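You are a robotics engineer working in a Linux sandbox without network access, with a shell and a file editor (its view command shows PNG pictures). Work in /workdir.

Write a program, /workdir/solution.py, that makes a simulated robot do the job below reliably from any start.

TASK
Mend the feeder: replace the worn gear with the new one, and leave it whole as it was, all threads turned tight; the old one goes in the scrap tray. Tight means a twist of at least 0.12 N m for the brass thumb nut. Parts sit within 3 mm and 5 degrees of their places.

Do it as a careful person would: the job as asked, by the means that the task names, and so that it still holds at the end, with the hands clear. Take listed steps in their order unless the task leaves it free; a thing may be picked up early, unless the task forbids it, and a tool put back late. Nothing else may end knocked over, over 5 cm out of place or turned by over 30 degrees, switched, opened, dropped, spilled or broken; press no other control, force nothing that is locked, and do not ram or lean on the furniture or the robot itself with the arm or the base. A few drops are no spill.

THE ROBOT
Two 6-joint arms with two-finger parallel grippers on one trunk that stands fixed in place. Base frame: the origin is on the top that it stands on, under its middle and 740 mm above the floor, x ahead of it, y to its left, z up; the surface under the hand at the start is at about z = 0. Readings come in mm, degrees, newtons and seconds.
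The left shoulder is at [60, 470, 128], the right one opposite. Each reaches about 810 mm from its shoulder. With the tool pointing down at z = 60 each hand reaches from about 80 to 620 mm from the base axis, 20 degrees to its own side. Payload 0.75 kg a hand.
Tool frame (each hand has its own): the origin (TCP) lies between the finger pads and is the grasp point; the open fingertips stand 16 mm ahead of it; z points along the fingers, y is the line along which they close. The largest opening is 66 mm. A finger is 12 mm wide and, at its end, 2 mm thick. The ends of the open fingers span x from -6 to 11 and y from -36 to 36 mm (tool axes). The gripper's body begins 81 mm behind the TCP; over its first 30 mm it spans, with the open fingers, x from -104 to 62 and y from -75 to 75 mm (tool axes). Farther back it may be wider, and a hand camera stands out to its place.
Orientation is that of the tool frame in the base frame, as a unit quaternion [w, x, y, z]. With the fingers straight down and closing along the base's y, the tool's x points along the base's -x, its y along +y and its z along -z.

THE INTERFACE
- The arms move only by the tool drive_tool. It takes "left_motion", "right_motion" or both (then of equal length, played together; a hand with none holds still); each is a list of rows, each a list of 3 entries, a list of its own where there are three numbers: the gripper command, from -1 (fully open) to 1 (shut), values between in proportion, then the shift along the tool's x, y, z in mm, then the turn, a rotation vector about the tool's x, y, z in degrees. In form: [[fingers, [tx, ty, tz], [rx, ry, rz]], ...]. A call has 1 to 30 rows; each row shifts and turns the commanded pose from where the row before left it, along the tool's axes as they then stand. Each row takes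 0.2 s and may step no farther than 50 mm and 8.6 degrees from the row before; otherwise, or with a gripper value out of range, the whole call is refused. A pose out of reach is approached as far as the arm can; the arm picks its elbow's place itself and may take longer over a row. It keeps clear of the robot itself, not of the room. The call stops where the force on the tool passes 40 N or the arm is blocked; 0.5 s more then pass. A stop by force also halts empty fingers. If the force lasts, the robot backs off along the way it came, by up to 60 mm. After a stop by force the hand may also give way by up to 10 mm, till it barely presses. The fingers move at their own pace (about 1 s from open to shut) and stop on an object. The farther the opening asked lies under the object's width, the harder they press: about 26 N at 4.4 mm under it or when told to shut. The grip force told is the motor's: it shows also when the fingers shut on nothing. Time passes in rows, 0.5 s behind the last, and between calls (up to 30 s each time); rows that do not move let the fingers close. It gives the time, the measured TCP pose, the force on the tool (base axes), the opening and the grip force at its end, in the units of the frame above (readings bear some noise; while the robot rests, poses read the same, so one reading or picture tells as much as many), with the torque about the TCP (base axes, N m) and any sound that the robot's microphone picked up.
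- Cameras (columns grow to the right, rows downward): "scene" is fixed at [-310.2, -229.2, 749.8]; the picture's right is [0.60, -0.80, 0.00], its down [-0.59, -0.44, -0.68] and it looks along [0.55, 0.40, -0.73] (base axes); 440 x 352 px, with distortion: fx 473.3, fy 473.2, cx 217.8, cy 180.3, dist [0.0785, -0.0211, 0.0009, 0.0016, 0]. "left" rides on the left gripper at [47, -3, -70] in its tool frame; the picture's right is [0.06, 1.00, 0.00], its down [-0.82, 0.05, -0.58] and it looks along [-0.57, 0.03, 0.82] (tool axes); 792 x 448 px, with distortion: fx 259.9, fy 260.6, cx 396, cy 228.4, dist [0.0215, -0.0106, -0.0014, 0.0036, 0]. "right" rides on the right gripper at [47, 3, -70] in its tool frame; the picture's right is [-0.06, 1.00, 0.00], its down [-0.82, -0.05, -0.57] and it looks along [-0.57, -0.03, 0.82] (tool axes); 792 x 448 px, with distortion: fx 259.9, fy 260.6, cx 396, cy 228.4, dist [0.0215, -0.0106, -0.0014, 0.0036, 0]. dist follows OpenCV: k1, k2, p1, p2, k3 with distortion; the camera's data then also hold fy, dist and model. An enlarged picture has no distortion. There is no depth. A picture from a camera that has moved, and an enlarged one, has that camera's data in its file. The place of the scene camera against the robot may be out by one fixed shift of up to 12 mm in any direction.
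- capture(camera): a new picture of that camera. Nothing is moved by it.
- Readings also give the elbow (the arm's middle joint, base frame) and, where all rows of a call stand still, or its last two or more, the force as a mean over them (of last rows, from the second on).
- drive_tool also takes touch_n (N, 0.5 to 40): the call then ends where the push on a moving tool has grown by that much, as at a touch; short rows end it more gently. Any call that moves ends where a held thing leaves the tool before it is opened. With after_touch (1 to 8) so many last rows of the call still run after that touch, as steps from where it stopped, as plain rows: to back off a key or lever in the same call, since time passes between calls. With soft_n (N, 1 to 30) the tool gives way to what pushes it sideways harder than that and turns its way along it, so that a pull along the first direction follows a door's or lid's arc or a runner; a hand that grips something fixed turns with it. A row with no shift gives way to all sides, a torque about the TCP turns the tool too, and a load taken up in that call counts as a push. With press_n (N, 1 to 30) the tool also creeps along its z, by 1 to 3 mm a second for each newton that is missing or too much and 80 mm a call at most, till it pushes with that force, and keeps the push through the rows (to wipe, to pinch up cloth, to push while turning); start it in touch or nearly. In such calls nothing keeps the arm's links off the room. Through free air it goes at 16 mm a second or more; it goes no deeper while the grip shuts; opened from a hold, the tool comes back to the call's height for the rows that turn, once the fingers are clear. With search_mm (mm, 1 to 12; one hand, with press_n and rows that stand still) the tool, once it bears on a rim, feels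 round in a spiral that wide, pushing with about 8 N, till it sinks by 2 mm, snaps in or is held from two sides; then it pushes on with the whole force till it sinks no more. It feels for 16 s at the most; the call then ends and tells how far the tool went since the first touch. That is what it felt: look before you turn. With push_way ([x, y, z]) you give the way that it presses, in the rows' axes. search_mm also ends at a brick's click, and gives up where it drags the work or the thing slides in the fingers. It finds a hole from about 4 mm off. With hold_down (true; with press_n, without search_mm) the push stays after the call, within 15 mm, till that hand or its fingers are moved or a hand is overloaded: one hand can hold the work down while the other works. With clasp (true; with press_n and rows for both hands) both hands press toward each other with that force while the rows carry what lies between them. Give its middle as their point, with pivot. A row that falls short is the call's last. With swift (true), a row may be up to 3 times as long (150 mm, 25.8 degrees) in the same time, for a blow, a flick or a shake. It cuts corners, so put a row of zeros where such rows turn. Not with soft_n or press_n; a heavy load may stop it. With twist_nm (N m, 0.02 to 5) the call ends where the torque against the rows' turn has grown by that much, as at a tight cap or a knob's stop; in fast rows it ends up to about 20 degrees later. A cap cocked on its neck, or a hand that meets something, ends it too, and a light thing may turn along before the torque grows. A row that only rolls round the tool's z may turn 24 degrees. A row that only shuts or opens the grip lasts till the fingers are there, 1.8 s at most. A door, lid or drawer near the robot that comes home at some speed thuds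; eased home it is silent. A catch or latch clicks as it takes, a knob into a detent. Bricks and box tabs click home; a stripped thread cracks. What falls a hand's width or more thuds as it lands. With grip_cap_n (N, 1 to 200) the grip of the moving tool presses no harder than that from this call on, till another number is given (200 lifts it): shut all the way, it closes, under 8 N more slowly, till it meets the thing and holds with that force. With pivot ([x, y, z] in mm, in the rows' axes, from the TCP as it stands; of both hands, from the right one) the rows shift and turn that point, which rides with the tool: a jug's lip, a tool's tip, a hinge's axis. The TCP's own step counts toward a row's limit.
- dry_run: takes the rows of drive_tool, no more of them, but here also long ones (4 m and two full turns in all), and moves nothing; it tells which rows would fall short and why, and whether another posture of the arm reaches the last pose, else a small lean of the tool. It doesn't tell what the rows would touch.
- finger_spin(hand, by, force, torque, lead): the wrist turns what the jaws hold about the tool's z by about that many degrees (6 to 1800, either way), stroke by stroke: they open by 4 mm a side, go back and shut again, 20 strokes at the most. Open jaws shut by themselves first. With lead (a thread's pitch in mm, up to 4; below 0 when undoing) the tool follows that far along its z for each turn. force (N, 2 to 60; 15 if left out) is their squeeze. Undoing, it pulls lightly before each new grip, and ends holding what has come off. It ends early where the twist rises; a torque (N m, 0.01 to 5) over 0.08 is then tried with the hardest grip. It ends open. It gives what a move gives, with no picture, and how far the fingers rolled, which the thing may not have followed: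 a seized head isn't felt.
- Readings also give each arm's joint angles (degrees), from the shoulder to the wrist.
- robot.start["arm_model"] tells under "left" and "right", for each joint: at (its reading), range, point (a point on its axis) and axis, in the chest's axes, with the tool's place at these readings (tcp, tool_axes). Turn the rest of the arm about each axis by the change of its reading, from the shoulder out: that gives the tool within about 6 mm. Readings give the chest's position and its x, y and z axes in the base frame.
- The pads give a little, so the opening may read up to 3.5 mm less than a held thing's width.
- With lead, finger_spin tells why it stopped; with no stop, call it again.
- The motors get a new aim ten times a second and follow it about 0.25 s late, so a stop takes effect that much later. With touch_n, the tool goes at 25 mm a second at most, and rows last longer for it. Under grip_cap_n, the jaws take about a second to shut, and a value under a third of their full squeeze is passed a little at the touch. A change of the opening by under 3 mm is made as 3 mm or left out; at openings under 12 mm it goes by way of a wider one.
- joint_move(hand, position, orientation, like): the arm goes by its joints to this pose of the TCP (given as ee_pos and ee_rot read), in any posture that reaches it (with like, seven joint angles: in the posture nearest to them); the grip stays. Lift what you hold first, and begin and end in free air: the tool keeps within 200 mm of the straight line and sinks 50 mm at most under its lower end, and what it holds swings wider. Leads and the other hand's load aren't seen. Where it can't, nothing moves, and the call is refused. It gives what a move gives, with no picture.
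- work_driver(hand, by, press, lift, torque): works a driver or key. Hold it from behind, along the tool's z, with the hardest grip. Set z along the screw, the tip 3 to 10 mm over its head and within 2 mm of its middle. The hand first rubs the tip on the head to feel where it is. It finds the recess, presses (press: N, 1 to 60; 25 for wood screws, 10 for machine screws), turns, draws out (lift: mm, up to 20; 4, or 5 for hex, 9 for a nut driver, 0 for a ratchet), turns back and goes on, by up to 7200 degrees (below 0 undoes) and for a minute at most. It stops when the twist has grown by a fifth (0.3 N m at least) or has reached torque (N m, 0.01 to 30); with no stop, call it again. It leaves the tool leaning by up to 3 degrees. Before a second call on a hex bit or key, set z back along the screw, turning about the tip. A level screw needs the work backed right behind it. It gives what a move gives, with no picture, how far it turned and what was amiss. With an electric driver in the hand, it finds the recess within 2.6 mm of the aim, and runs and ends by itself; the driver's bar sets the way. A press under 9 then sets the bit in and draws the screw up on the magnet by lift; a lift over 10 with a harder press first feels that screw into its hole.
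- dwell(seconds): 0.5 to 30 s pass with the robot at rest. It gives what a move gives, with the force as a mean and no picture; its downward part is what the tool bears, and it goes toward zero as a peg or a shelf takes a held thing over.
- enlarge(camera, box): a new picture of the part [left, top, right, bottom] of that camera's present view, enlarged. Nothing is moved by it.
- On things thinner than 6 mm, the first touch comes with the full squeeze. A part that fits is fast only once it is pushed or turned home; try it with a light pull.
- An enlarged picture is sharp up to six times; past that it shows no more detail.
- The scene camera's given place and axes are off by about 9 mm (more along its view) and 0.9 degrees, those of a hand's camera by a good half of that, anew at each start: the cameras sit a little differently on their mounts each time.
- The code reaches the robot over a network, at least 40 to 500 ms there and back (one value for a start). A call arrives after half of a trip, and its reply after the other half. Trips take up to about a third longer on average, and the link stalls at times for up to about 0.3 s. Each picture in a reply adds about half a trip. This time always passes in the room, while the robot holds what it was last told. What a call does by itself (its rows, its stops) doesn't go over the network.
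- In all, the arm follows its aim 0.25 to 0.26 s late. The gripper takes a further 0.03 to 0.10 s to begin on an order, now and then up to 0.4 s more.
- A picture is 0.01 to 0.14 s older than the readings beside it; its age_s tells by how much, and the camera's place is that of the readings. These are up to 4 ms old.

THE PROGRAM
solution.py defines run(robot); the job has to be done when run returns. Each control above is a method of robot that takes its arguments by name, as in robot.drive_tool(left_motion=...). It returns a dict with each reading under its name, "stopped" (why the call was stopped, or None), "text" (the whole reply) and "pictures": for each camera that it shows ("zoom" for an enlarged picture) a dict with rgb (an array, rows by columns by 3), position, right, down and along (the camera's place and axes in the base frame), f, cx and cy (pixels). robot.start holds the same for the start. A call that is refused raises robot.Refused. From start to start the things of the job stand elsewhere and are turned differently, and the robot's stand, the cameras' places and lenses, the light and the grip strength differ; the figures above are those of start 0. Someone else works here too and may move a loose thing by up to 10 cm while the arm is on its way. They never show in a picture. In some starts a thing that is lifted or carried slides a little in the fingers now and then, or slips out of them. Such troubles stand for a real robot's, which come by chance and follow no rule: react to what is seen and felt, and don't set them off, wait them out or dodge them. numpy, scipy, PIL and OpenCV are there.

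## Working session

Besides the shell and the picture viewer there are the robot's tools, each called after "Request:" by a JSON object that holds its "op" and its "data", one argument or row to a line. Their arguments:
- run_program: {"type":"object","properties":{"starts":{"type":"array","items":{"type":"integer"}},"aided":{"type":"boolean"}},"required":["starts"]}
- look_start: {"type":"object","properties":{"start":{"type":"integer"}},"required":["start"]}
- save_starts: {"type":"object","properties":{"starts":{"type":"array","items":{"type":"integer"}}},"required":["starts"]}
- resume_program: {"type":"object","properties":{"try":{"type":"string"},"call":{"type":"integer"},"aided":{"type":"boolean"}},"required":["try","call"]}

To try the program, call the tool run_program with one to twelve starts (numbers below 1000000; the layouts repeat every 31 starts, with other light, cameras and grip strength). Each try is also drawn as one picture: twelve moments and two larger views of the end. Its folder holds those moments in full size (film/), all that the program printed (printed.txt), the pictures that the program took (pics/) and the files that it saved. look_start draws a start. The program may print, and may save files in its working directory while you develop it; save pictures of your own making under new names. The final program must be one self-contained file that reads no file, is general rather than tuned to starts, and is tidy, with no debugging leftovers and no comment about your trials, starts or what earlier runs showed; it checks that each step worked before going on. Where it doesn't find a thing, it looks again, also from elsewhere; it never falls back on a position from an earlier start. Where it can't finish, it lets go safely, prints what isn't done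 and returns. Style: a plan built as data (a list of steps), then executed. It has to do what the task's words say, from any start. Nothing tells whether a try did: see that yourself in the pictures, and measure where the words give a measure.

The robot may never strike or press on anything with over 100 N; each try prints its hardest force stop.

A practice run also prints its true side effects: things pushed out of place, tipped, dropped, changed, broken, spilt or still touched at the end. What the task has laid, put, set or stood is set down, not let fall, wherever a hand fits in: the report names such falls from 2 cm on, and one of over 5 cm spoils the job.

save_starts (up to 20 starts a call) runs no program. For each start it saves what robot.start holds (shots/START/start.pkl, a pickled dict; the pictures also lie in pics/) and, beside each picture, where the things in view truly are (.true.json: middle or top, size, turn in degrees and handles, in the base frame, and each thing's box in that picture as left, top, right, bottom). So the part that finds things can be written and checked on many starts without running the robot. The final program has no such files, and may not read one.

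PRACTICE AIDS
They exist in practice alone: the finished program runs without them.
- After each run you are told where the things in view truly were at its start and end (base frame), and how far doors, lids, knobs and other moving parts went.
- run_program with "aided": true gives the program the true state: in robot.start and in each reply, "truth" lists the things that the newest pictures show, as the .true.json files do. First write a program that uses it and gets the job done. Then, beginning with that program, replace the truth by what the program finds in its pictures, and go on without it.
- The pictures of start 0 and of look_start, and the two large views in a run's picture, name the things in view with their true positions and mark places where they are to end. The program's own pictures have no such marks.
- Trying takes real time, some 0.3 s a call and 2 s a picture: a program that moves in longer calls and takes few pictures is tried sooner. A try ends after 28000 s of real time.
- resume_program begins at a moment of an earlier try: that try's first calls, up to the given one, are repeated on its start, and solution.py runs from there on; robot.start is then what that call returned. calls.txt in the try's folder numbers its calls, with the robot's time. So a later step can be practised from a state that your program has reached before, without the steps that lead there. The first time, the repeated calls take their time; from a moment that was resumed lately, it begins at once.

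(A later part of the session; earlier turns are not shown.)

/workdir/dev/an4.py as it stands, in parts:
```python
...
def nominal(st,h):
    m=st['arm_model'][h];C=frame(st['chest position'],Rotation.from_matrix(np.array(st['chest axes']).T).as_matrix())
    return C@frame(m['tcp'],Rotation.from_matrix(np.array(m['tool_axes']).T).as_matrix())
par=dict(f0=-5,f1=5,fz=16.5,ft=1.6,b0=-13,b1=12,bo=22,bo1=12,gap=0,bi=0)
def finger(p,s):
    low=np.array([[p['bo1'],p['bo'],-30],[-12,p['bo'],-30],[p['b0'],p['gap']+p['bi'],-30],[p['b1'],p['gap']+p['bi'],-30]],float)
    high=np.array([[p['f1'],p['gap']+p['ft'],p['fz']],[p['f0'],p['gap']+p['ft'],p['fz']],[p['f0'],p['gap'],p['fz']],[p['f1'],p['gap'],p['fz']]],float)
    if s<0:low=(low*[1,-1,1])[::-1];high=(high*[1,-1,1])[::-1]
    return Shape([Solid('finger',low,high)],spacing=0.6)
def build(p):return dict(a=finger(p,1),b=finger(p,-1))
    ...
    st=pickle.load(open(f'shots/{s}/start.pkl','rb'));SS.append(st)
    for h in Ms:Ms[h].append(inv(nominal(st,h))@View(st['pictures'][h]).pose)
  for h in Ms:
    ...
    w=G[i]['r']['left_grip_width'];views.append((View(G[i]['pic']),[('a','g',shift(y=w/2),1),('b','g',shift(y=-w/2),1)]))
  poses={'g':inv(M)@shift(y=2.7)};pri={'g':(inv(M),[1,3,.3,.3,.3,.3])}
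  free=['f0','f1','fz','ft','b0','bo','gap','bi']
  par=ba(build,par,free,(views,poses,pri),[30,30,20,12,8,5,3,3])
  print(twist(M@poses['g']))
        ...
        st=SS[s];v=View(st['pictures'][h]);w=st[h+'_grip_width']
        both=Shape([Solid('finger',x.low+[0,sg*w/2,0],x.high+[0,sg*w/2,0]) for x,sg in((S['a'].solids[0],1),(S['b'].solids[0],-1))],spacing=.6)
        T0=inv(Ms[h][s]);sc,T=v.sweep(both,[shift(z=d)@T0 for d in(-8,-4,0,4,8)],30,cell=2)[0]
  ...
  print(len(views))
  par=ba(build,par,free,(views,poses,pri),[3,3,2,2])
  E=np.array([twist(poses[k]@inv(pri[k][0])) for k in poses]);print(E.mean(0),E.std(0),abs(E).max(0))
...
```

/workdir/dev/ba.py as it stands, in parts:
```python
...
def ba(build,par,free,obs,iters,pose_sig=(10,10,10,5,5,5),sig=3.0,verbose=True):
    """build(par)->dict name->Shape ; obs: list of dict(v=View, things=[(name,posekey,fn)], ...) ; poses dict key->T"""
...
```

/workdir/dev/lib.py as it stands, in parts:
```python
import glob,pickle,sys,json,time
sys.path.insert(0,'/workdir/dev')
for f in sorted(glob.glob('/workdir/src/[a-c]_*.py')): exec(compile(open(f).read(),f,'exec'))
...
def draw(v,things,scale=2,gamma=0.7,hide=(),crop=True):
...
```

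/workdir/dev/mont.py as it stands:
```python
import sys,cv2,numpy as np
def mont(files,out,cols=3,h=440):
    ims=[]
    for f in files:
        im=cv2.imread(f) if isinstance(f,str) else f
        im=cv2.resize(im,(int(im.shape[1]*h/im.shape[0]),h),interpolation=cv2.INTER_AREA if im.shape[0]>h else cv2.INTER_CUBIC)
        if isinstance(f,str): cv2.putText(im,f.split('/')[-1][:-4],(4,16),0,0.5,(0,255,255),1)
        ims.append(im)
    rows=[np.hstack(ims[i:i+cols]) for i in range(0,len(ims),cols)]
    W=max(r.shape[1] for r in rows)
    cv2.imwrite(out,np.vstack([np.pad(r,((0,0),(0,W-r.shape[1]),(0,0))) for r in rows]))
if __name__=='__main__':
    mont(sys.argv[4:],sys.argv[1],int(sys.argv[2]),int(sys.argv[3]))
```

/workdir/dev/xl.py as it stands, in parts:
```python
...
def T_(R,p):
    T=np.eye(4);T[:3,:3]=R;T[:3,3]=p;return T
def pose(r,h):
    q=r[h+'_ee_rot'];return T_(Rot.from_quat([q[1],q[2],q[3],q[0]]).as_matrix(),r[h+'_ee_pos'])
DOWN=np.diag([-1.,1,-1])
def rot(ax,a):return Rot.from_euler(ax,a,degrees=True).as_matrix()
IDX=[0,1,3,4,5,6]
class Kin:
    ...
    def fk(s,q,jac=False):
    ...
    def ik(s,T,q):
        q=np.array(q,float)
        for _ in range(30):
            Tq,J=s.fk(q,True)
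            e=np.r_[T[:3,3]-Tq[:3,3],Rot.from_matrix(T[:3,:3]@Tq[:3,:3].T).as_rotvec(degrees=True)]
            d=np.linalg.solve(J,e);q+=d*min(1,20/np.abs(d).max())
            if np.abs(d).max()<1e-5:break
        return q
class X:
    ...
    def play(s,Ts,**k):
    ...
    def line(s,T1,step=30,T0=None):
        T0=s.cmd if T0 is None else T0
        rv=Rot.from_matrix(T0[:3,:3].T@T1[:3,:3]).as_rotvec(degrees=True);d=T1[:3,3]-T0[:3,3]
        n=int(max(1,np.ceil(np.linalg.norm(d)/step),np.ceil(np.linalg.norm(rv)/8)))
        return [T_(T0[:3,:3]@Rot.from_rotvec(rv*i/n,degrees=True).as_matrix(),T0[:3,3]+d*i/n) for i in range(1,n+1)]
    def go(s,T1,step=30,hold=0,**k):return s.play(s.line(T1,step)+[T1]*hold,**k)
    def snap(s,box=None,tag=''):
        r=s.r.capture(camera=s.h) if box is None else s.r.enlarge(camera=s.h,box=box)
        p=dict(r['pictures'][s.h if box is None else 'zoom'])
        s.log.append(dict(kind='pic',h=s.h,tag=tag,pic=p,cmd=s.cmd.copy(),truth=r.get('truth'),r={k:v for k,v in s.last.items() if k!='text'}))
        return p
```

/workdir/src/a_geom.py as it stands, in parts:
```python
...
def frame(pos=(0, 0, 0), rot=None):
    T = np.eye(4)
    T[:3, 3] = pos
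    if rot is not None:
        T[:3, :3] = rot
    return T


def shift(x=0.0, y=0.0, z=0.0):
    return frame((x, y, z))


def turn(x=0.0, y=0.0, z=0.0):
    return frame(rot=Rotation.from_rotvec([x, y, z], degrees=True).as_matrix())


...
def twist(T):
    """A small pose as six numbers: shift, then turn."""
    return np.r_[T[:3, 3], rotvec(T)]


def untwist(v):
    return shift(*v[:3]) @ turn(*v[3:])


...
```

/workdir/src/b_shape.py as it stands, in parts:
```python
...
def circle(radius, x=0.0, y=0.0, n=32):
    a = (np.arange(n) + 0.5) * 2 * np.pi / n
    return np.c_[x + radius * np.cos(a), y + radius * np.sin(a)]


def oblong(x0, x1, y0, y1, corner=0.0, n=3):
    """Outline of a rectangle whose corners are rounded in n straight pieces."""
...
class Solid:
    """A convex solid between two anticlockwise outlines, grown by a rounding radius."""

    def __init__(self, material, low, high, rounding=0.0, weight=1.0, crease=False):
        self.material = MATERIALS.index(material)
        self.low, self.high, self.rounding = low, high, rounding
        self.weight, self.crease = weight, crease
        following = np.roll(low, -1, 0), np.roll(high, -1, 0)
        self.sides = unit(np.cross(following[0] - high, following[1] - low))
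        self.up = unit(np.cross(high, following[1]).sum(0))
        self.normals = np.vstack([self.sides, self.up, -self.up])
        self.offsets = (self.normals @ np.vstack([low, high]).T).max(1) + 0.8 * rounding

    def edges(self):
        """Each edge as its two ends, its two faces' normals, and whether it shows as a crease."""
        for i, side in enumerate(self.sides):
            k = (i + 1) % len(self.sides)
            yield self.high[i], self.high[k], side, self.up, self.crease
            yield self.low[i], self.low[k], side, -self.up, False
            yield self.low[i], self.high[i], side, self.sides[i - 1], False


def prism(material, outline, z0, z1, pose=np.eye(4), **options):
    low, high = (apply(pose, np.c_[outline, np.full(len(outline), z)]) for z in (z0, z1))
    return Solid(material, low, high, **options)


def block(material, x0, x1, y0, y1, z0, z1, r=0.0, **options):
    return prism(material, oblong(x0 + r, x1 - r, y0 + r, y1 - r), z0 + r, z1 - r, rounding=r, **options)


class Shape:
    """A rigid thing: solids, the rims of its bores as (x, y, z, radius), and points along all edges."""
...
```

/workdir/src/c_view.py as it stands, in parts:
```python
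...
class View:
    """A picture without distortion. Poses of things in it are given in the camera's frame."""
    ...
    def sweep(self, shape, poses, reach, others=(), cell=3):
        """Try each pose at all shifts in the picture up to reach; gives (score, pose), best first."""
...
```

View /workdir/tmp/m.png

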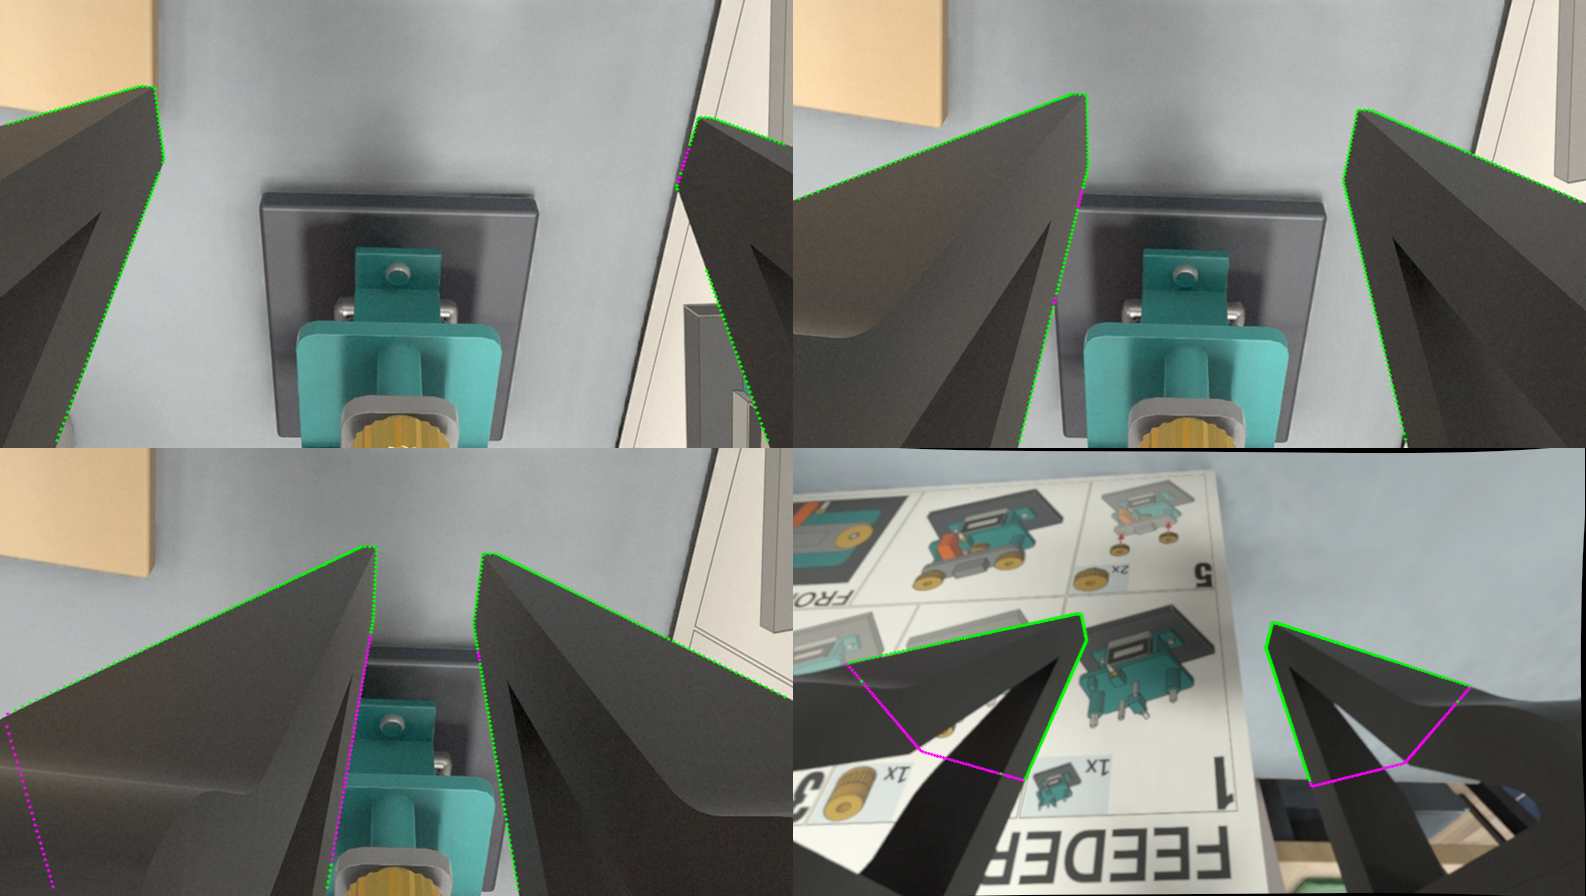

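```bash
cd /workdir; python3 - <<'E'
import re
s=open('src/b_shape.py').read()
s=s.replace("weight=1.0, crease=False):","weight=1.0, crease=False, foot=True):").replace("self.weight, self.crease = weight, crease","self.weight, self.crease, self.foot = weight, crease, foot")
s=s.replace("""            yield self.low[i], self.low[k], side, -self.up, False
            yield self.low[i], self.high[i], side, self.sides[i - 1], False
""","""            yield self.low[i], self.high[i], side, self.sides[i - 1], False
            if self.foot:
                yield self.low[i], self.low[k], side, -self.up, False
""")
open('src/b_shape.py','w').write(s)
s=open('dev/an4.py').read()
s=s.replace("Solid('finger',low,high)","Solid('finger',low,high,foot=False)").replace("x.high+[0,sg*w/2,0])","x.high+[0,sg*w/2,0],foot=False)")
s=s.replace("par=dict(f0=-5,f1=5,fz=16.5,ft=1.6,b0=-13,b1=12,bo=22,bo1=12,gap=0,bi=0)","par=dict(f0=-2,f1=8,fz=16.2,ft=1.8,b0=-18.5,b1=16,bo=24,bo1=16,gap=0,bi=4.7)")
s=s.replace("Ms[h].append(inv(nominal(st,h))@View(st['pictures'][h]).pose)","Ms[h].append(inv(frame(st[h+'_ee_pos'],nominal(st,h)[:3,:3]))@View(st['pictures'][h]).pose)")
s=s.replace("inv(M)@shift(y=2.7)","inv(M)@shift(-2.5,2.7)").replace("[30,30,20,12,8,5,3,3]","[12,8,5,3,3]").replace("[3,3,2,2])","[3,3,2,2,2,2]);print(twist(M@poses['g']))")
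s=s.replace("free=['f0','f1','fz','ft','b0','bo','gap','bi']","free=['f0','f1','fz','ft','b0','bo','bo1','gap','bi']")
open('dev/an4.py','w').write(s)
E
python3 dev/an4.py
cat > dev/an5.py <<'E'
from ba import *
import an4
par=dict(bz=8,br=1.5,dx=42,dy=29,dc=7,dz0=52,cx=43,cy=15,cc=8,cz=86,kx=13,ky=7.5,kr=1.5,nr=12.1,nz=92,nb=3.2,gx=9,gw=4.5,gy0=12,gy1=28,gz=68,tz=63,tr=2,ty=44,hr=4,hy=33,lx0=14,lx1=26,ly0=-44,ly1=26,lz=62,lc=4,sx0=27,sx1=33,sy0=-25,sy1=-17,sz=67)
def build(p):
    g=type('P',(),p)
    sol=[block('black',-55,55,-45,45,0,g.bz,g.br),prism('teal',oblong(-g.dx,g.dx,-g.dy,g.dy,g.dc),g.dz0,58),
      block('teal',g.sx0,g.sx1,g.sy0,g.sy1,58,g.sz,.7)]
    for s in(1,-1):
        A=shift(g.gx,0,g.tz)@turn(x=-90*s)
        sol+=[block('teal',g.gx-g.gw,g.gx+g.gw,*sorted([s*g.gy0,s*g.gy1]),58,g.gz,.7),prism('white',circle(g.tr,n=16),g.hy,g.ty,A),prism('brass',circle(g.hr,n=6),g.gy1,g.hy,A,weight=0),prism('teal',circle(6,35*s),58,80)]
    return dict(body=Shape(sol),
      cover=Shape([prism('grey',oblong(-g.cx,g.cx,-g.cy,g.cy,g.cc,2),80,g.cz),block('grey',-g.kx,g.kx,-g.ky,g.ky,g.cz-2,98,g.kr)]),
      nut=Shape([prism('brass',circle(g.nr),g.nz,100,crease=True),prism('brass',circle(7),86,g.nz)],[(0,0,100,g.nb)]),
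      lever=Shape([prism('orange',oblong(g.lx0,g.lx1,g.ly0,g.ly1,g.lc),g.lz,78)]),
      a=an4.finger(an4.par,1),b=an4.finger(an4.par,-1))
if __name__=='__main__':
  log=pickle.load(open('runs/007_start4/log.pkl','rb'))
  P=[e for e in log if e['kind']=='pic' and e['tag'][0]=='v'];P=P[1::2]+P[2::6]+[e for e in log if e['kind']=='pic' and e['tag'][0]=='g'][1:2];del log
  M=np.array([[0.0593, -0.8169, -0.5738, 46.4846], [0.9982, 0.0483, 0.0344, -3.0025], [-0.0003, -0.5748, 0.8183, -69.6831], [0.0, 0.0, 0.0, 1.0]]);M[:3,:3]=Rotation.from_matrix(M[:3,:3]).as_matrix()
  F=shift(181,58,0)@turn(z=-91);S=build(par);I=np.eye(4)
  whole=Shape(S['body'].solids+S['cover'].solids+S['lever'].solids+[prism('brass',circle(12.1,x),92,100) for x in(35,-35)])
  views=[];poses={'h':inv(M)@shift(-2.5,2.9)};pri={}
  for i,e in enumerate(P):
    v=View(e['pic']);T=inv(v.pose)@F@turn(z=2);hand=[(S['a'],poses['h']@shift(y=33)),(S['b'],poses['h']@shift(y=-33))]
    sc,T1=v.sweep(whole,[T],40,hand)[0]
    T2,sh,C=v.fit(whole,T1,[5,5,5,1,1,1],hand,reaches=(12,8,5,3,3))
    poses[i]=T2
    views.append((v,[('body',i,I,1),('cover',i,I,1),('lever',i,I,1),('nut',i,shift(35),1),('nut',i,shift(-35),1),('a','h',shift(y=33),0),('b','h',shift(y=-33),0)]))
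  par=ba(build,par,list(par),(views,poses,pri),[10,10,8,6,5,4,3,3,2,2])
  pickle.dump((par,poses,[v.pose for v,_ in views]),open('tmp/ba5.pkl','wb'))
  S=build(par)
  mont([draw(v,[(S[n],poses[k]@L) for n,k,L,u in th if u],hide=[(S[n],poses[k]@L) for n,k,L,u in th if not u]) for v,th in [views[i] for i in(0,9,6,22,25,28)]],'tmp/m.png',3,600)
E
python3 dev/an5.py
```

```text
left [[0.0598, -0.8166, -0.574, 47.2851], [0.9982, 0.0489, 0.0344, -2.9022], [-0.0001, -0.5751, 0.8181, -69.6238], [0.0, 0.0, 0.0, 1.0]] [0.   0.   0.   0.84]
right [[-0.0598, -0.8166, -0.574, 47.154], [0.9982, -0.049, -0.0343, 2.8498], [-0.0001, -0.5751, 0.8181, -69.9555], [0.0, 0.0, 0.0, 1.0]] [0.   0.   0.   0.59]
reach 12 share 0.901 med 0.275 | reach 8 share 0.906 med 0.296 | reach 5 share 0.907 med 0.288 | reach 3 share 0.908 med 0.261 | reach 3 share 0.908 med 0.260 | 
f0=-3.97(0.84) f1=6.02(0.84) fz=16.48(0.33) ft=1.76(0.12) b0=-20.42(0.89) bo=22.71(0.37) bo1=15.08(0.86) gap=-0.05(0.03) bi=4.60(0.11)
[-0.76  3.06  0.01  0.07 -0.02  0.11]
75
reach 3 share 0.961 med 0.096 | reach 3 share 0.961 med 0.095 | reach 2 share 0.961 med 0.093 | reach 2 share 0.961 med 0.093 | reach 2 share 0.961 med 0.093 | reach 2 share 0.961 med 0.093 | 
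f0=-1.54(0.35) f1=8.36(0.35) fz=16.14(0.36) ft=1.85(0.09) b0=-18.09(0.39) bo=22.13(0.31) bo1=17.58(0.36) gap=-0.05(0.03) bi=4.57(0.09)
[-3.13  3.04  0.32  0.02 -0.06  0.07]
[ 0.34 -0.15 -0.13  0.   -0.02 -0.07] [3.44 3.2  4.96 0.22 0.19 0.29] [10.14  7.55 13.63  0.58  0.46  0.76]
reach 10 share 0.914 med 0.307 | reach 10 share 0.928 med 0.304 | reach 8 share 0.932 med 0.298 | reach 6 share 0.937 med 0.291 | reach 5 share 0.936 med 0.287 | reach 4 share 0.937 med 0.280 | reach 3 share 0.937 med 0.271 | reach 3 share 0.937 med 0.270 | reach 2 share 0.933 med 0.260 | reach 2 share 0.933 med 0.260 | 
bz=13.82(0.65) br=4.15(0.77) dx=42.89(0.03) dy=28.91(0.02) dc=5.95(0.09) dz0=51.81(0.20) cx=42.88(0.10) cy=14.90(0.02) cc=6.33(0.17) cz=86.13(0.08) kx=13.23(0.38) ky=9.03(0.81) kr=1.99(1.95) nr=12.12(0.02) nz=91.33(0.06) nb=3.29(0.02) gx=7.87(0.03) gw=4.43(0.07) gy0=12.49(1.10) gy1=28.96(0.05) gz=68.19(0.14) tz=63.81(0.10) tr=1.75(0.03) ty=43.00(0.05) hr=4.00(3.00) hy=33.02(2.99) lx0=13.99(0.04) lx1=26.00(0.03) ly0=-43.94(0.05) ly1=25.97(0.05) lz=58.75(0.18) lc=4.06(0.11) sx0=27.55(0.36) sx1=33.00(3.00) sy0=-25.00(3.00) sy1=-17.00(3.00) sz=68.34(1.67)
```

View /workdir/tmp/m.png

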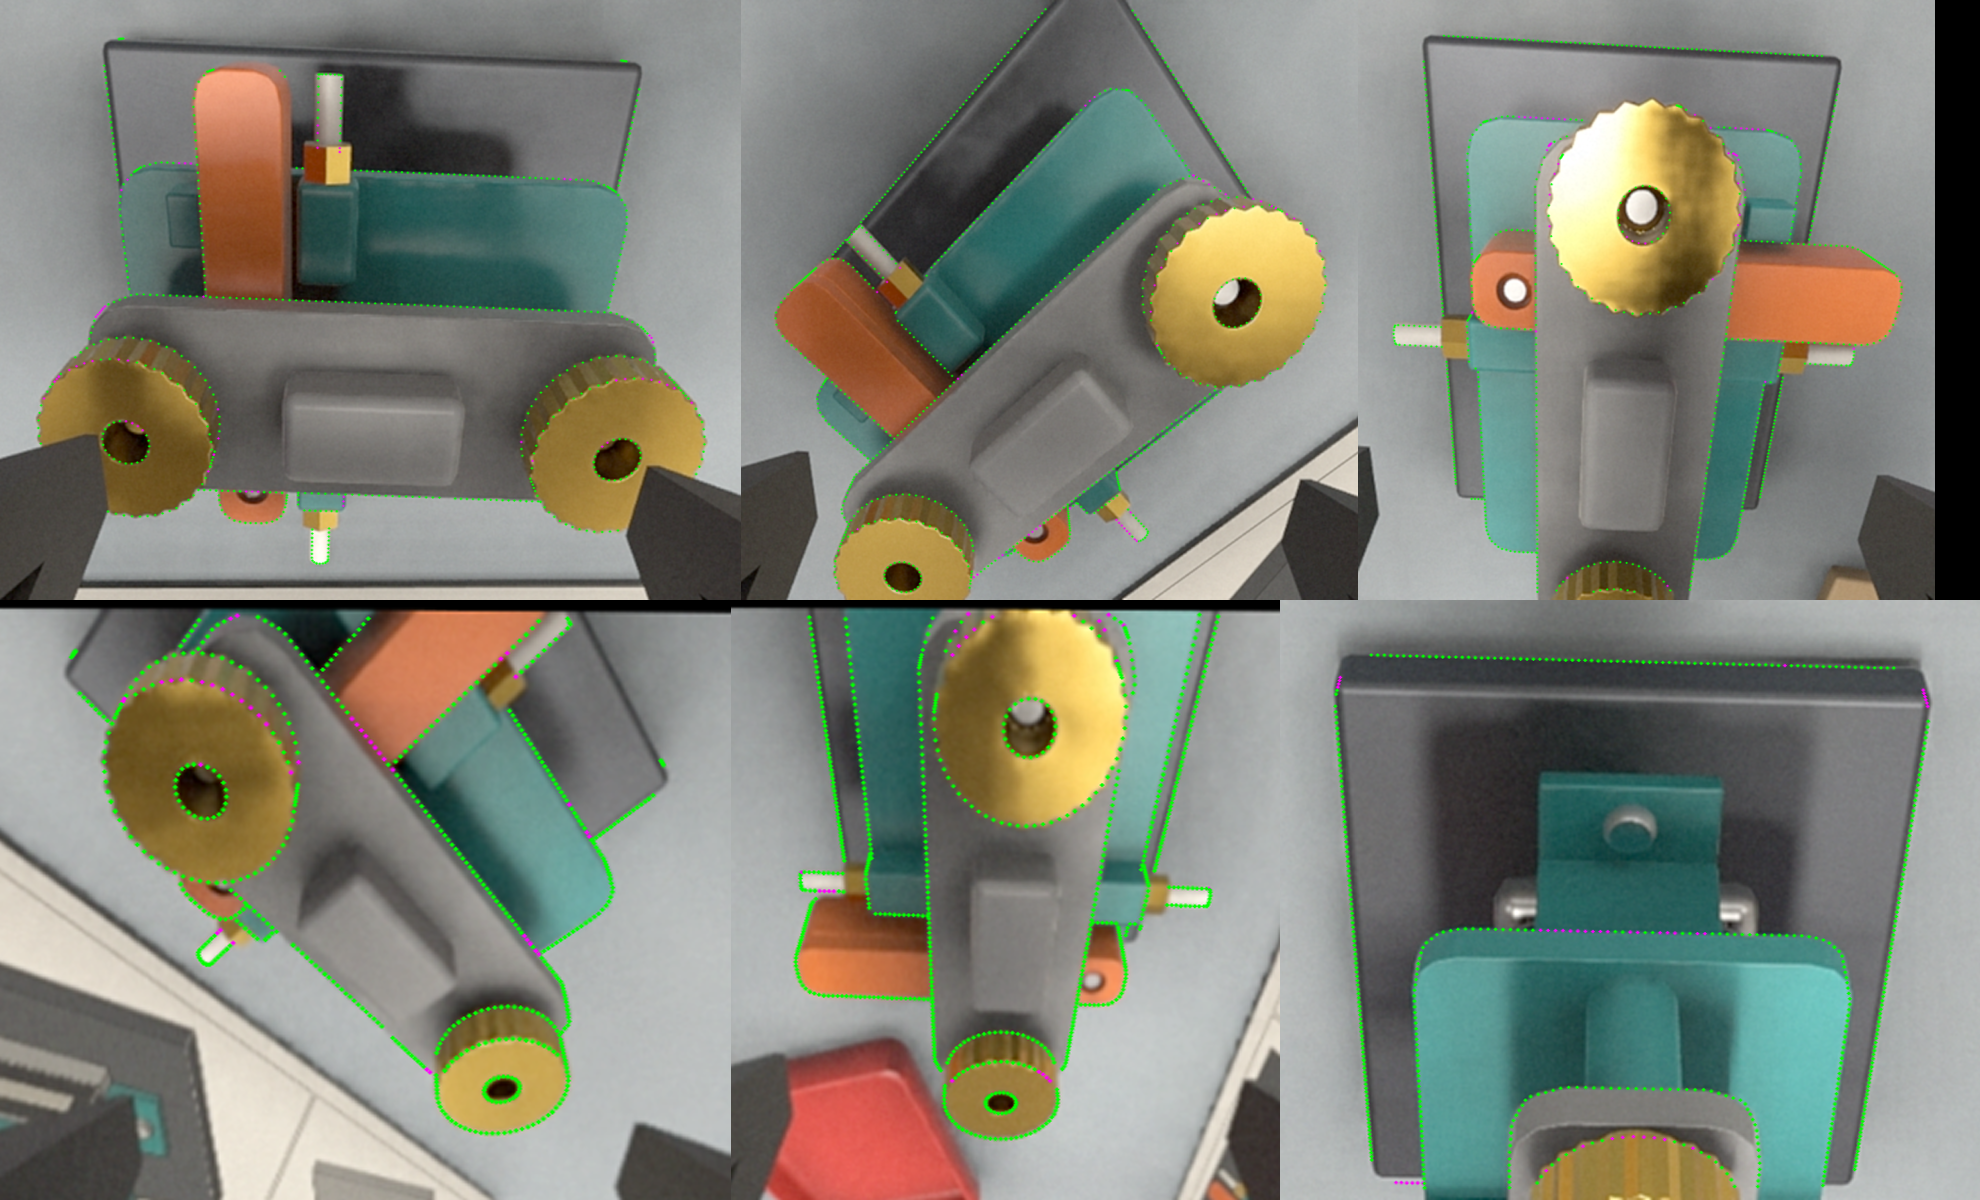

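```bash
cd /workdir; cat > dev/an6.py <<'E'
from ba import *
import an4,an5
from xl import Kin,IDX
from scipy.optimize import least_squares
an4.par.update(f0=-1.5,f1=8.4,fz=16.1,ft=1.85,b0=-18.1,bo=22.1,bo1=17.6,gap=-.05,bi=4.57)
par=dict(an5.par);par.update(bz=10,br=1.5,dx=43,dy=29,dc=6,cx=43,cy=15,cc=6,ky=7,nz=91,nb=3.3,gx=8,gy1=29,tz=64,tr=1.8,ty=43,lz=58.5,sx0=27.5,sz=68)
S=an5.build(par)
whole=Shape(S['body'].solids+S['cover'].solids+S['lever'].solids+[prism('brass',circle(12.1,x),91,100,crease=True) for x in(35,-35)])
log=pickle.load(open('runs/007_start4/log.pkl','rb'));k=Kin(log[0]['r'],'left')
P=[e for e in log if e['kind']=='pic'];P=[e for e in P if e['tag'][0]=='j']+[e for e in P if e['tag'][0]=='v'][1::2]
M=np.array([[0.0593, -0.8169, -0.5738, 46.4846], [0.9982, 0.0483, 0.0344, -3.0025], [-0.0003, -0.5748, 0.8183, -69.6831], [0.0, 0.0, 0.0, 1.0]]);M[:3,:3]=Rotation.from_matrix(M[:3,:3]).as_matrix()
H=inv(M)@untwist([-3.13,3.04,.32,0,0,0]);hand=[(S['a'],H@shift(y=33)),(S['b'],H@shift(y=-33))]
F=shift(181,58,0)@turn(z=-91);out=[]
for e in P:
    v=View(e['pic']);T=inv(v.pose)@F@turn(z=2)
    sc,T1=v.sweep(whole,[T],40,hand)[0]
    T2,sh,C=v.fit(whole,T1,[5,5,5,2,2,2],hand,reaches=(12,8,5,3,3))
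    qr=np.array(e['r']['left_joint angles'])[IDX];qm=k.ik(v.pose@inv(M),qr)
    out.append((e['tag'],qm,k.ik(e['cmd'],qr),T2,sh))
pickle.dump((out,k,M,H),open('tmp/an6.pkl','wb'))
E
python3 dev/an6.py; cat > dev/an7.py <<'E'
from lib import *
from scipy.optimize import least_squares
out,k,M,H=pickle.load(open('tmp/an6.pkl','rb'))
F=shift(181,58,0)@turn(z=-91)
use=[o for o in out if o[4]>.8]
def res(x,oo):
    Mt=untwist(x[6:12])@M;Ft=F@shift(x[12],x[13])@turn(z=x[14])
    return np.array([twist(inv(k.fk(q+x[:6])@shift(z=10))@Ft@inv(T)@inv(Mt)@shift(z=10)) for _,q,_,T,_ in oo])
sel=[o for o in use if o[0][0]=='v']+use[:96:8]
r=least_squares(lambda x:np.r_[(res(x,sel)*[1,1,1,3,3,3]).ravel(),x[12:15]*2,x[:6]*.1,x[9:12]],np.zeros(15),loss='soft_l1')
print('joint off',r.x[:6],'mount',r.x[6:12],'finger-based mount',twist(inv(H)@inv(M)),'feeder',r.x[12:])
Mt=untwist(r.x[6:12])@M;Ft=F@shift(*r.x[12:14])@turn(z=r.x[14])
for o,e in list(zip(use,res(r.x,use)))[0:96:3]+list(zip(use,res(r.x,use)))[96:]:
    qt=k.ik(Ft@inv(o[3])@inv(Mt),o[1])
    print(o[0][:9].ljust(9),'%.2f'%o[4],e,'dq',qt-o[1]-r.x[:6])
E
python3 dev/an7.py
```

```text
joint off [ 0.32 -0.17 -0.03 -0.15 -0.14 -1.16] mount [ 2.17 -3.45 -0.05 -0.15 -0.11  0.01] finger-based mount [ 3.13 -3.04 -0.32  0.    0.    0.  ] feeder [ 0.1  -0.01  0.37]
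j0 0.4    0.86 [ 0.18  0.   -0.1  -0.04 -0.02 -0.03] dq [ 0.04  0.01 -0.03 -0.03  0.06  0.07]
j0 1.6    0.90 [-0.56 -0.18  0.11 -0.01  0.69  0.  ] dq [-0.38  0.22 -0.3   0.68  0.3  -0.53]
j0 0.4    0.86 [-0.01 -0.03 -0.05 -0.06 -0.01 -0.01] dq [ 0.02  0.04 -0.07 -0.03  0.08  0.03]
j0 -0.8   0.89 [-0.03 -0.18 -0.15 -0.11 -0.06 -0.01] dq [ 0.05  0.08 -0.15 -0.1   0.15  0.08]
j0 -1.200 0.91 [-0.41 -0.21 -0.01 -0.08  0.16  0.01] dq [-0.1   0.15 -0.22  0.13  0.2  -0.14]
j0 0.0    0.88 [ 0.25 -0.06 -0.06 -0.09 -0.08 -0.03] dq [ 0.09  0.04 -0.07 -0.11  0.09  0.14]
j1 1.2000 0.87 [ 0.18 -0.24 -0.19 -0.09 -0.07 -0.04] dq [ 0.08  0.07 -0.14 -0.1   0.13  0.14]
j1 0.8    0.87 [ 0.19 -0.09 -0.16 -0.07 -0.07 -0.02] dq [ 0.07  0.03 -0.07 -0.09  0.09  0.11]
j1 -0.4   0.88 [-0.05  0.02  0.11 -0.09 -0.05 -0.03] dq [ 0.03  0.05 -0.05 -0.08  0.07  0.08]
j1 -1.6   0.89 [ 0.09 -0.07 -0.07 -0.09 -0.03 -0.02] dq [ 0.04  0.06 -0.1  -0.06  0.12  0.08]
j1 -0.4   0.88 [ 0.03 -0.06  0.08 -0.11 -0.05 -0.04] dq [ 0.05  0.07 -0.09 -0.08  0.11  0.11]
j2 0.8    0.86 [ 0.1  -0.3   0.05 -0.1  -0.07 -0.03] dq [ 0.07  0.1  -0.14 -0.1   0.12  0.13]
j2 1.2000 0.86 [ 0.27 -0.05 -0.12 -0.12 -0.1  -0.03] dq [ 0.1   0.05 -0.09 -0.13  0.13  0.16]
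j2 0.0    0.87 [ 0.14 -0.05 -0.24 -0.13 -0.07 -0.06] dq [ 0.07  0.06 -0.14 -0.11  0.18  0.15]
j2 -1.200 0.85 [ 0.03 -0.07 -0.18 -0.08 -0.07 -0.03] dq [ 0.05  0.04 -0.09 -0.1   0.11  0.1 ]
j2 -0.8   0.89 [-0.12  0.   -0.1  -0.07 -0.02 -0.01] dq [ 0.01  0.04 -0.09 -0.05  0.1   0.03]
j3 0.75   0.88 [-0.02  0.04 -0.05 -0.1  -0.05 -0.03] dq [ 0.03  0.05 -0.08 -0.08  0.11  0.08]
j3 3      0.86 [ 0.1   0.08 -0.07 -0.06 -0.02 -0.06] dq [ 0.03  0.02 -0.04 -0.04  0.08  0.1 ]
j3 0.75   0.88 [ 0.26 -0.13  0.12 -0.08 -0.05 -0.04] dq [ 0.07  0.06 -0.06 -0.07  0.07  0.13]
j3 -1.5   0.87 [-0.09  0.06 -0.06 -0.13 -0.04 -0.04] dq [ 0.03  0.07 -0.11 -0.08  0.15  0.08]
j3 -2.25  0.86 [-0.12 -0.18 -0.11 -0.14 -0.06 -0.04] dq [ 0.04  0.11 -0.19 -0.1   0.19  0.1 ]
j3 0      0.88 [-0.04 -0.14 -0.15 -0.12 -0.03 -0.02] dq [ 0.03  0.09 -0.17 -0.07  0.18  0.07]
j4 2.25   0.87 [ 0.46 -0.07  0.05 -0.1  -0.08 -0.04] dq [ 0.11  0.04 -0.05 -0.1   0.08  0.17]
j4 1.5    0.87 [-0.02 -0.26 -0.12 -0.11 -0.07 -0.04] dq [ 0.06  0.1  -0.17 -0.1   0.15  0.12]
j4 -0.75  0.88 [ 0.04 -0.1   0.03 -0.09 -0.08 -0.03] dq [ 0.06  0.06 -0.08 -0.11  0.09  0.11]
j4 -3     0.87 [ 0.09  0.02 -0.02 -0.04 -0.05 -0.01] dq [ 0.04  0.01 -0.01 -0.06  0.03  0.07]
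j4 -0.75  0.87 [ 0.11  0.04 -0.12 -0.09 -0.05 -0.03] dq [ 0.05  0.03 -0.07 -0.08  0.11  0.09]
j5 1.5    0.88 [-0.04 -0.06 -0.29 -0.09 -0.07 -0.03] dq [ 0.04  0.05 -0.12 -0.09  0.15  0.09]
j5 2.25   0.86 [-0.08 -0.17  0.07 -0.09 -0.1  -0.04] dq [ 0.05  0.08 -0.1  -0.12  0.08  0.12]
j5 0      0.87 [ 0.23 -0.07 -0.12 -0.1  -0.1  -0.05] dq [ 0.09  0.04 -0.09 -0.13  0.11  0.18]
j5 -2.25  0.85 [ 0.11 -0.03 -0.03 -0.11 -0.05 -0.02] dq [ 0.06  0.05 -0.08 -0.09  0.11  0.1 ]
j5 -1.5   0.86 [ 0.14 -0.09 -0.14 -0.1  -0.1  -0.02] dq [ 0.09  0.04 -0.08 -0.13  0.1   0.14]
v 0 0     0.87 [-0.15 -0.03 -0.02 -0.1  -0.05 -0.04] dq [ 0.02  0.07 -0.11 -0.09  0.12  0.08]
v 0 20    0.88 [-0.11 -0.18  0.27 -0.08 -0.06 -0.06] dq [ 0.05  0.08 -0.07 -0.08  0.03  0.11]
v 45 0    0.89 [ 0.13  0.   -0.01  0.15  0.16  0.04] dq [-0.02 -0.13  0.19  0.08 -0.27 -0.08]
v 45 -20  0.90 [-0.44  0.78 -0.16  0.57  0.64  0.01] dq [-0.06 -0.81  1.05  0.18 -1.09  0.01]
v 45 20   0.86 [-0.02  0.05  0.02  0.22 -0.09  0.06] dq [ 0.08 -0.13  0.17 -0.15 -0.26  0.06]
v 90 0    0.89 [-0.28  0.04  0.03 -0.05  0.32  0.04] dq [-0.08 -0.25  0.37  0.15 -0.41 -0.15]
v 90 -20  0.95 [-0.12 -0.05  0.22 -0.01  0.18  0.02] dq [-0.03 -0.17  0.27  0.05 -0.27 -0.03]
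v 90 20   0.86 [-0.05 -0.11 -0.13 -0.06  0.05 -0.01] dq [-0.06 -0.03  0.02  0.12 -0.01 -0.12]
v -45 0   0.92 [ 0.1   0.3  -0.01  0.26  0.01  0.03] dq [-0.14 -0.12  0.18  0.24 -0.17 -0.23]
v -45 -20 0.95 [-0.18 -0.3  -0.44 -0.09 -0.03  0.06] dq [ 0.09  0.02 -0.12 -0.11  0.14  0.07]
v -45 20  0.92 [-0.47  0.33  0.95  0.37  0.08  0.06] dq [-0.2  -0.03  0.28  0.31 -0.29 -0.22]
v -90 0   0.91 [-0.03  0.16  0.03  0.3   0.08  0.06] dq [-0.15  0.13 -0.19  0.26  0.22 -0.27]
v -90 -20 0.95 [-0.13  0.46 -0.19  0.22  0.18  0.03] dq [-0.15  0.17 -0.3   0.2   0.4  -0.27]
v -90 20  0.84 [-0.09 -0.26 -0.17 -0.07 -0.04 -0.02] dq [ 0.06 -0.04  0.03 -0.04 -0.04  0.06]
v -135 0  0.90 [-0.02 -0.18  0.12 -0.02  0.07  0.04] dq [ 0.05 -0.01  0.04 -0.07 -0.01  0.02]
v -135 -2 0.88 [ 0.12  0.23 -0.18  0.21  0.14 -0.01] dq [-0.    0.18 -0.31 -0.12  0.36  0.09]
v -135 20 0.87 [ 0.32 -0.09 -0.17  0.08 -0.21  0.09] dq [-0.11 -0.1   0.05  0.19 -0.04 -0.21]
v -180 0  0.82 [-0.31 -0.2   0.09 -0.22 -0.05 -0.  ] dq [-0.03 -0.18  0.29  0.12 -0.3  -0.05]
v -180 -2 0.85 [ 0.17  0.1  -0.21  0.13 -0.04  0.05] dq [-0.01  0.13 -0.22 -0.02  0.22 -0.03]
v -180 20 0.83 [ 0.43  0.01  0.02 -0.14 -0.28  0.01] dq [-0.19 -0.07  0.01  0.3  -0.13 -0.31]
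```

```bash
cd /workdir
cat >> dev/xl.py <<'E'
def qfuse(k,r,h):
    from scipy.optimize import least_squares
    q0=np.array(r[h+'_joint angles'])[IDX];Tm=pose(r,h)
    q=q0.copy()
    for _ in range(2):
        T,J=k.fk(q,True)
        e=np.r_[Tm[:3,3]-T[:3,3],Rot.from_matrix(Tm[:3,:3]@T[:3,:3].T).as_rotvec(degrees=True)]
        W=np.r_[[1/.1]*3,[1/.04]*3]
        q=q+np.linalg.lstsq(np.vstack([J*W[:,None],np.eye(6)/.04]),np.r_[e*W,(q0-q)/.04],rcond=None)[0]
    return q
E
cat > solution.py <<'E'
import sys;sys.path.insert(0,'/workdir/dev')
from xl import *
def run(robot):
    t0=time.time()
    log=[dict(kind='start',r={k:v for k,v in robot.start.items() if k!='pictures'})]
    a=X(robot,'left',log);b=X(robot,'right',log)
    C=np.array([161,-2,0.])
    a.go(T_(DOWN,a.cmd[:3,3]*[1,1,0]+[0,0,300]));a.go(T_(DOWN,[250,330,300]))
    for x in (b,a):
        s=1 if x is a else -1
        x.go(T_(DOWN,C+[0,0,300]))
        for yaw in (0,50,100,-50,-100,-150):
            x.go(T_(rot('z',s*yaw)@DOWN,C+[20,0,140]),hold=2);x.snap([198,10,594,234],f'v {yaw}')
        for off in ([0,100,140],[0,-60,140],[80,60,200],[0,150,60],[0,200,150]):
            x.go(T_(rot('z',s*-90)@DOWN,C+np.array(off)*[1,s,1]),hold=2);x.snap(None,f'w {off}')
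        x.go(T_(DOWN,C+[0,s*150,150]))
        for g in(0,-1):
            x.g=g;x.play([x.cmd]*4);x.snap([264,150,528,300],f'g {g}')
        if x is b:x.go(T_(DOWN,[250,-330,300]))
    print('t',time.time()-t0,a.last['clock'])
    a.go(T_(DOWN,C+[0,0,140]))
    q0=a.k.ik(a.cmd,a.q())
    def show(tag,qc):
        q=qfuse(a.k,a.last,'left');print(tag,q-qc,a.k.fk(q)[:3,3]-a.k.fk(qc)[:3,3],a.last['left_force'])
    for i in range(5):
        a.play([a.cmd]*3);show('rest',q0)
    rng=np.random.default_rng(0)
    B=np.array([.3,.9,.5,.3,.4,.4])
    for name,amps in (('fast',[3,-3,2.5,-2.5,2,-2,1.6,-1.6,1.2,-1.2,.8,-.8,0]),('slow',np.repeat([1.6,-1.4,1.25,-1.1,1,-.9,.7,-.5,0],2))):
      for i in range(7):
        T=T_(DOWN,C+[0,0,140]+rng.normal(size=3)*6);q=a.k.ik(T,q0)
        a.play(a.line(T)+[a.k.fk(q+B*m) for m in amps]);show(name,q)
    for i in range(3):
        a.play([a.cmd]*5);show('rest',q)
    print('ramp')
    for i in list(range(1,13))+list(range(11,-3,-1)):
        qq=q+np.array([1,0,0,1,1,1])*.1*i;a.play([a.k.fk(qq)]);show('%2d'%i,q)
    print('t',time.time()-t0,a.last['clock'])
    pickle.dump(log,open('log.pkl','wb'))
E
```

```text
(no output)
```

Request:
{"op": "run_program", "data": {
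  "starts": [2],
  "aided": true
}}

```text
start 2: the program crashed; ended at 99 s after 66 calls; force stops 0; side effects: none; picture: runs/008_start2/film.png
truly, at the start (base frame, mm): filament feeder middle [161.0, -2.0, 46.0], turned -58.0 degrees; new gear middle [136.0, 284.0, 16.0], turned 71.0 degrees; idler lever middle [162.0, -20.0, 68.0], turned -58.0 degrees; feeder cover middle [161.0, -2.0, 89.0], turned -58.0 degrees; brass thumb nut middle [143.0, 27.0, 93.0], turned -58.0 degrees; brass thumb nut middle [180.0, -32.0, 93.0], turned -58.0 degrees; worn gear middle [161.0, -2.0, 65.0], turned -58.0 degrees; scrap tray top [177.0, -254.0, 4.0], turned -76.0 degrees; feeder leaflet middle [396.0, -93.0, 133.0], turned -84.0 degrees; scrap tray middle [177.0, -254.0, 11.0], turned -76.0 degrees; spares board middle [94.0, 239.0, 8.0], turned -59.0 degrees
truly, at the end (base frame, mm): filament feeder middle [161.0, -2.0, 46.0], turned -58.0 degrees; new gear middle [136.0, 284.0, 16.0], turned 71.0 degrees; idler lever middle [162.0, -20.0, 68.0], turned -58.0 degrees; feeder cover middle [161.0, -2.0, 89.0], turned -58.0 degrees; brass thumb nut middle [143.0, 27.0, 93.0], turned -58.0 degrees; brass thumb nut middle [180.0, -32.0, 93.0], turned -58.0 degrees; worn gear middle [161.0, -2.0, 65.0], turned -58.0 degrees; scrap tray top [177.0, -254.0, 4.0], turned -76.0 degrees; feeder leaflet middle [396.0, -93.0, 133.0], turned -84.0 degrees; spares board middle [94.0, 239.0, 8.0], turned -59.0 degrees; scrap tray middle [177.0, -254.0, 11.0], turned -76.0 degrees
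t 74.32460260391235 90.4
rest [-0.4  -1.76  3.16 -0.36 -1.82 -0.15] [ 3.02  7.8  -1.7 ] [-2.8, 11.9, -3.0]
rest [-0.4  -1.75  3.13 -0.36 -1.83 -0.14] [ 3.01  7.66 -1.62] [-1.6, 11.2, -3.4]
rest [-0.4  -1.73  3.07 -0.35 -1.8  -0.14] [ 3.02  7.52 -1.5 ] [-1.9, 10.8, -1.7]
rest [-0.39 -1.73  3.05 -0.35 -1.81 -0.14] [ 3.01  7.38 -1.42] [-1.7, 9.1, -1.8]
rest [-0.38 -1.72  2.98 -0.37 -1.77 -0.19] [ 2.99  7.24 -1.13] [-1.4, 9.1, -1.3]
Traceback (most recent call last):
  File "solution.py", line 32, in run
    a.play(a.line(T)+[a.k.fk(q+B*m) for m in amps]);show(name,q)
    ~~~~~~^^^^^^^^^^^^^^^^^^^^^^^^^^^^^^^^^^^^^^^^^
  File "/workdir/dev/xl.py", line 46, in play
    s.last=s.r.drive_tool(**{s.h+'_motion':rows},**k)
           ~~~~~~~~~~~~~~^^^^^^^^^^^^^^^^^^^^^^^^^^^^
Refused: row 3 steps farther than a row can; nothing moved
```

```bash
cd /workdir; cat runs/008_start2/printed.txt | head -24
```

```text
t 74.32460260391235 90.4
rest [-0.4  -1.76  3.16 -0.36 -1.82 -0.15] [ 3.02  7.8  -1.7 ] [-2.8, 11.9, -3.0]
rest [-0.4  -1.75  3.13 -0.36 -1.83 -0.14] [ 3.01  7.66 -1.62] [-1.6, 11.2, -3.4]
rest [-0.4  -1.73  3.07 -0.35 -1.8  -0.14] [ 3.02  7.52 -1.5 ] [-1.9, 10.8, -1.7]
rest [-0.39 -1.73  3.05 -0.35 -1.81 -0.14] [ 3.01  7.38 -1.42] [-1.7, 9.1, -1.8]
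rest [-0.38 -1.72  2.98 -0.37 -1.77 -0.19] [ 2.99  7.24 -1.13] [-1.4, 9.1, -1.3]
Traceback (most recent call last):
  File "solution.py", line 32, in run
    a.play(a.line(T)+[a.k.fk(q+B*m) for m in amps]);show(name,q)
    ~~~~~~^^^^^^^^^^^^^^^^^^^^^^^^^^^^^^^^^^^^^^^^^
  File "/workdir/dev/xl.py", line 46, in play
    s.last=s.r.drive_tool(**{s.h+'_motion':rows},**k)
           ~~~~~~~~~~~~~~^^^^^^^^^^^^^^^^^^^^^^^^^^^^
Refused: row 3 steps farther than a row can; nothing moved
```

```bash
cd /workdir; python3 - <<'E'
s=open('solution.py').read()
s=s.replace("[0,-60,140],","[0,-20,150],").replace("[3,-3,2.5,-2.5,2,-2,1.6,-1.6,1.2,-1.2,.8,-.8,0]","[2,-2,1.8,-1.8,1.6,-1.6,1.4,-1.4,1.2,-1.2,.8,-.8,0]")
s=s.replace("    print('t',time.time()-t0,a.last['clock'])\n    a.go","    pickle.dump(log,open('log.pkl','wb'))\n    print('t',time.time()-t0,a.last['clock'])\n    a.go")
s=s.replace("B=np.array([.3,.9,.5,.3,.4,.4])","B=np.array([.3,.9,-.5,.3,.4,.4])")
open('solution.py','w').write(s)
E
```

```text
(no output)
```

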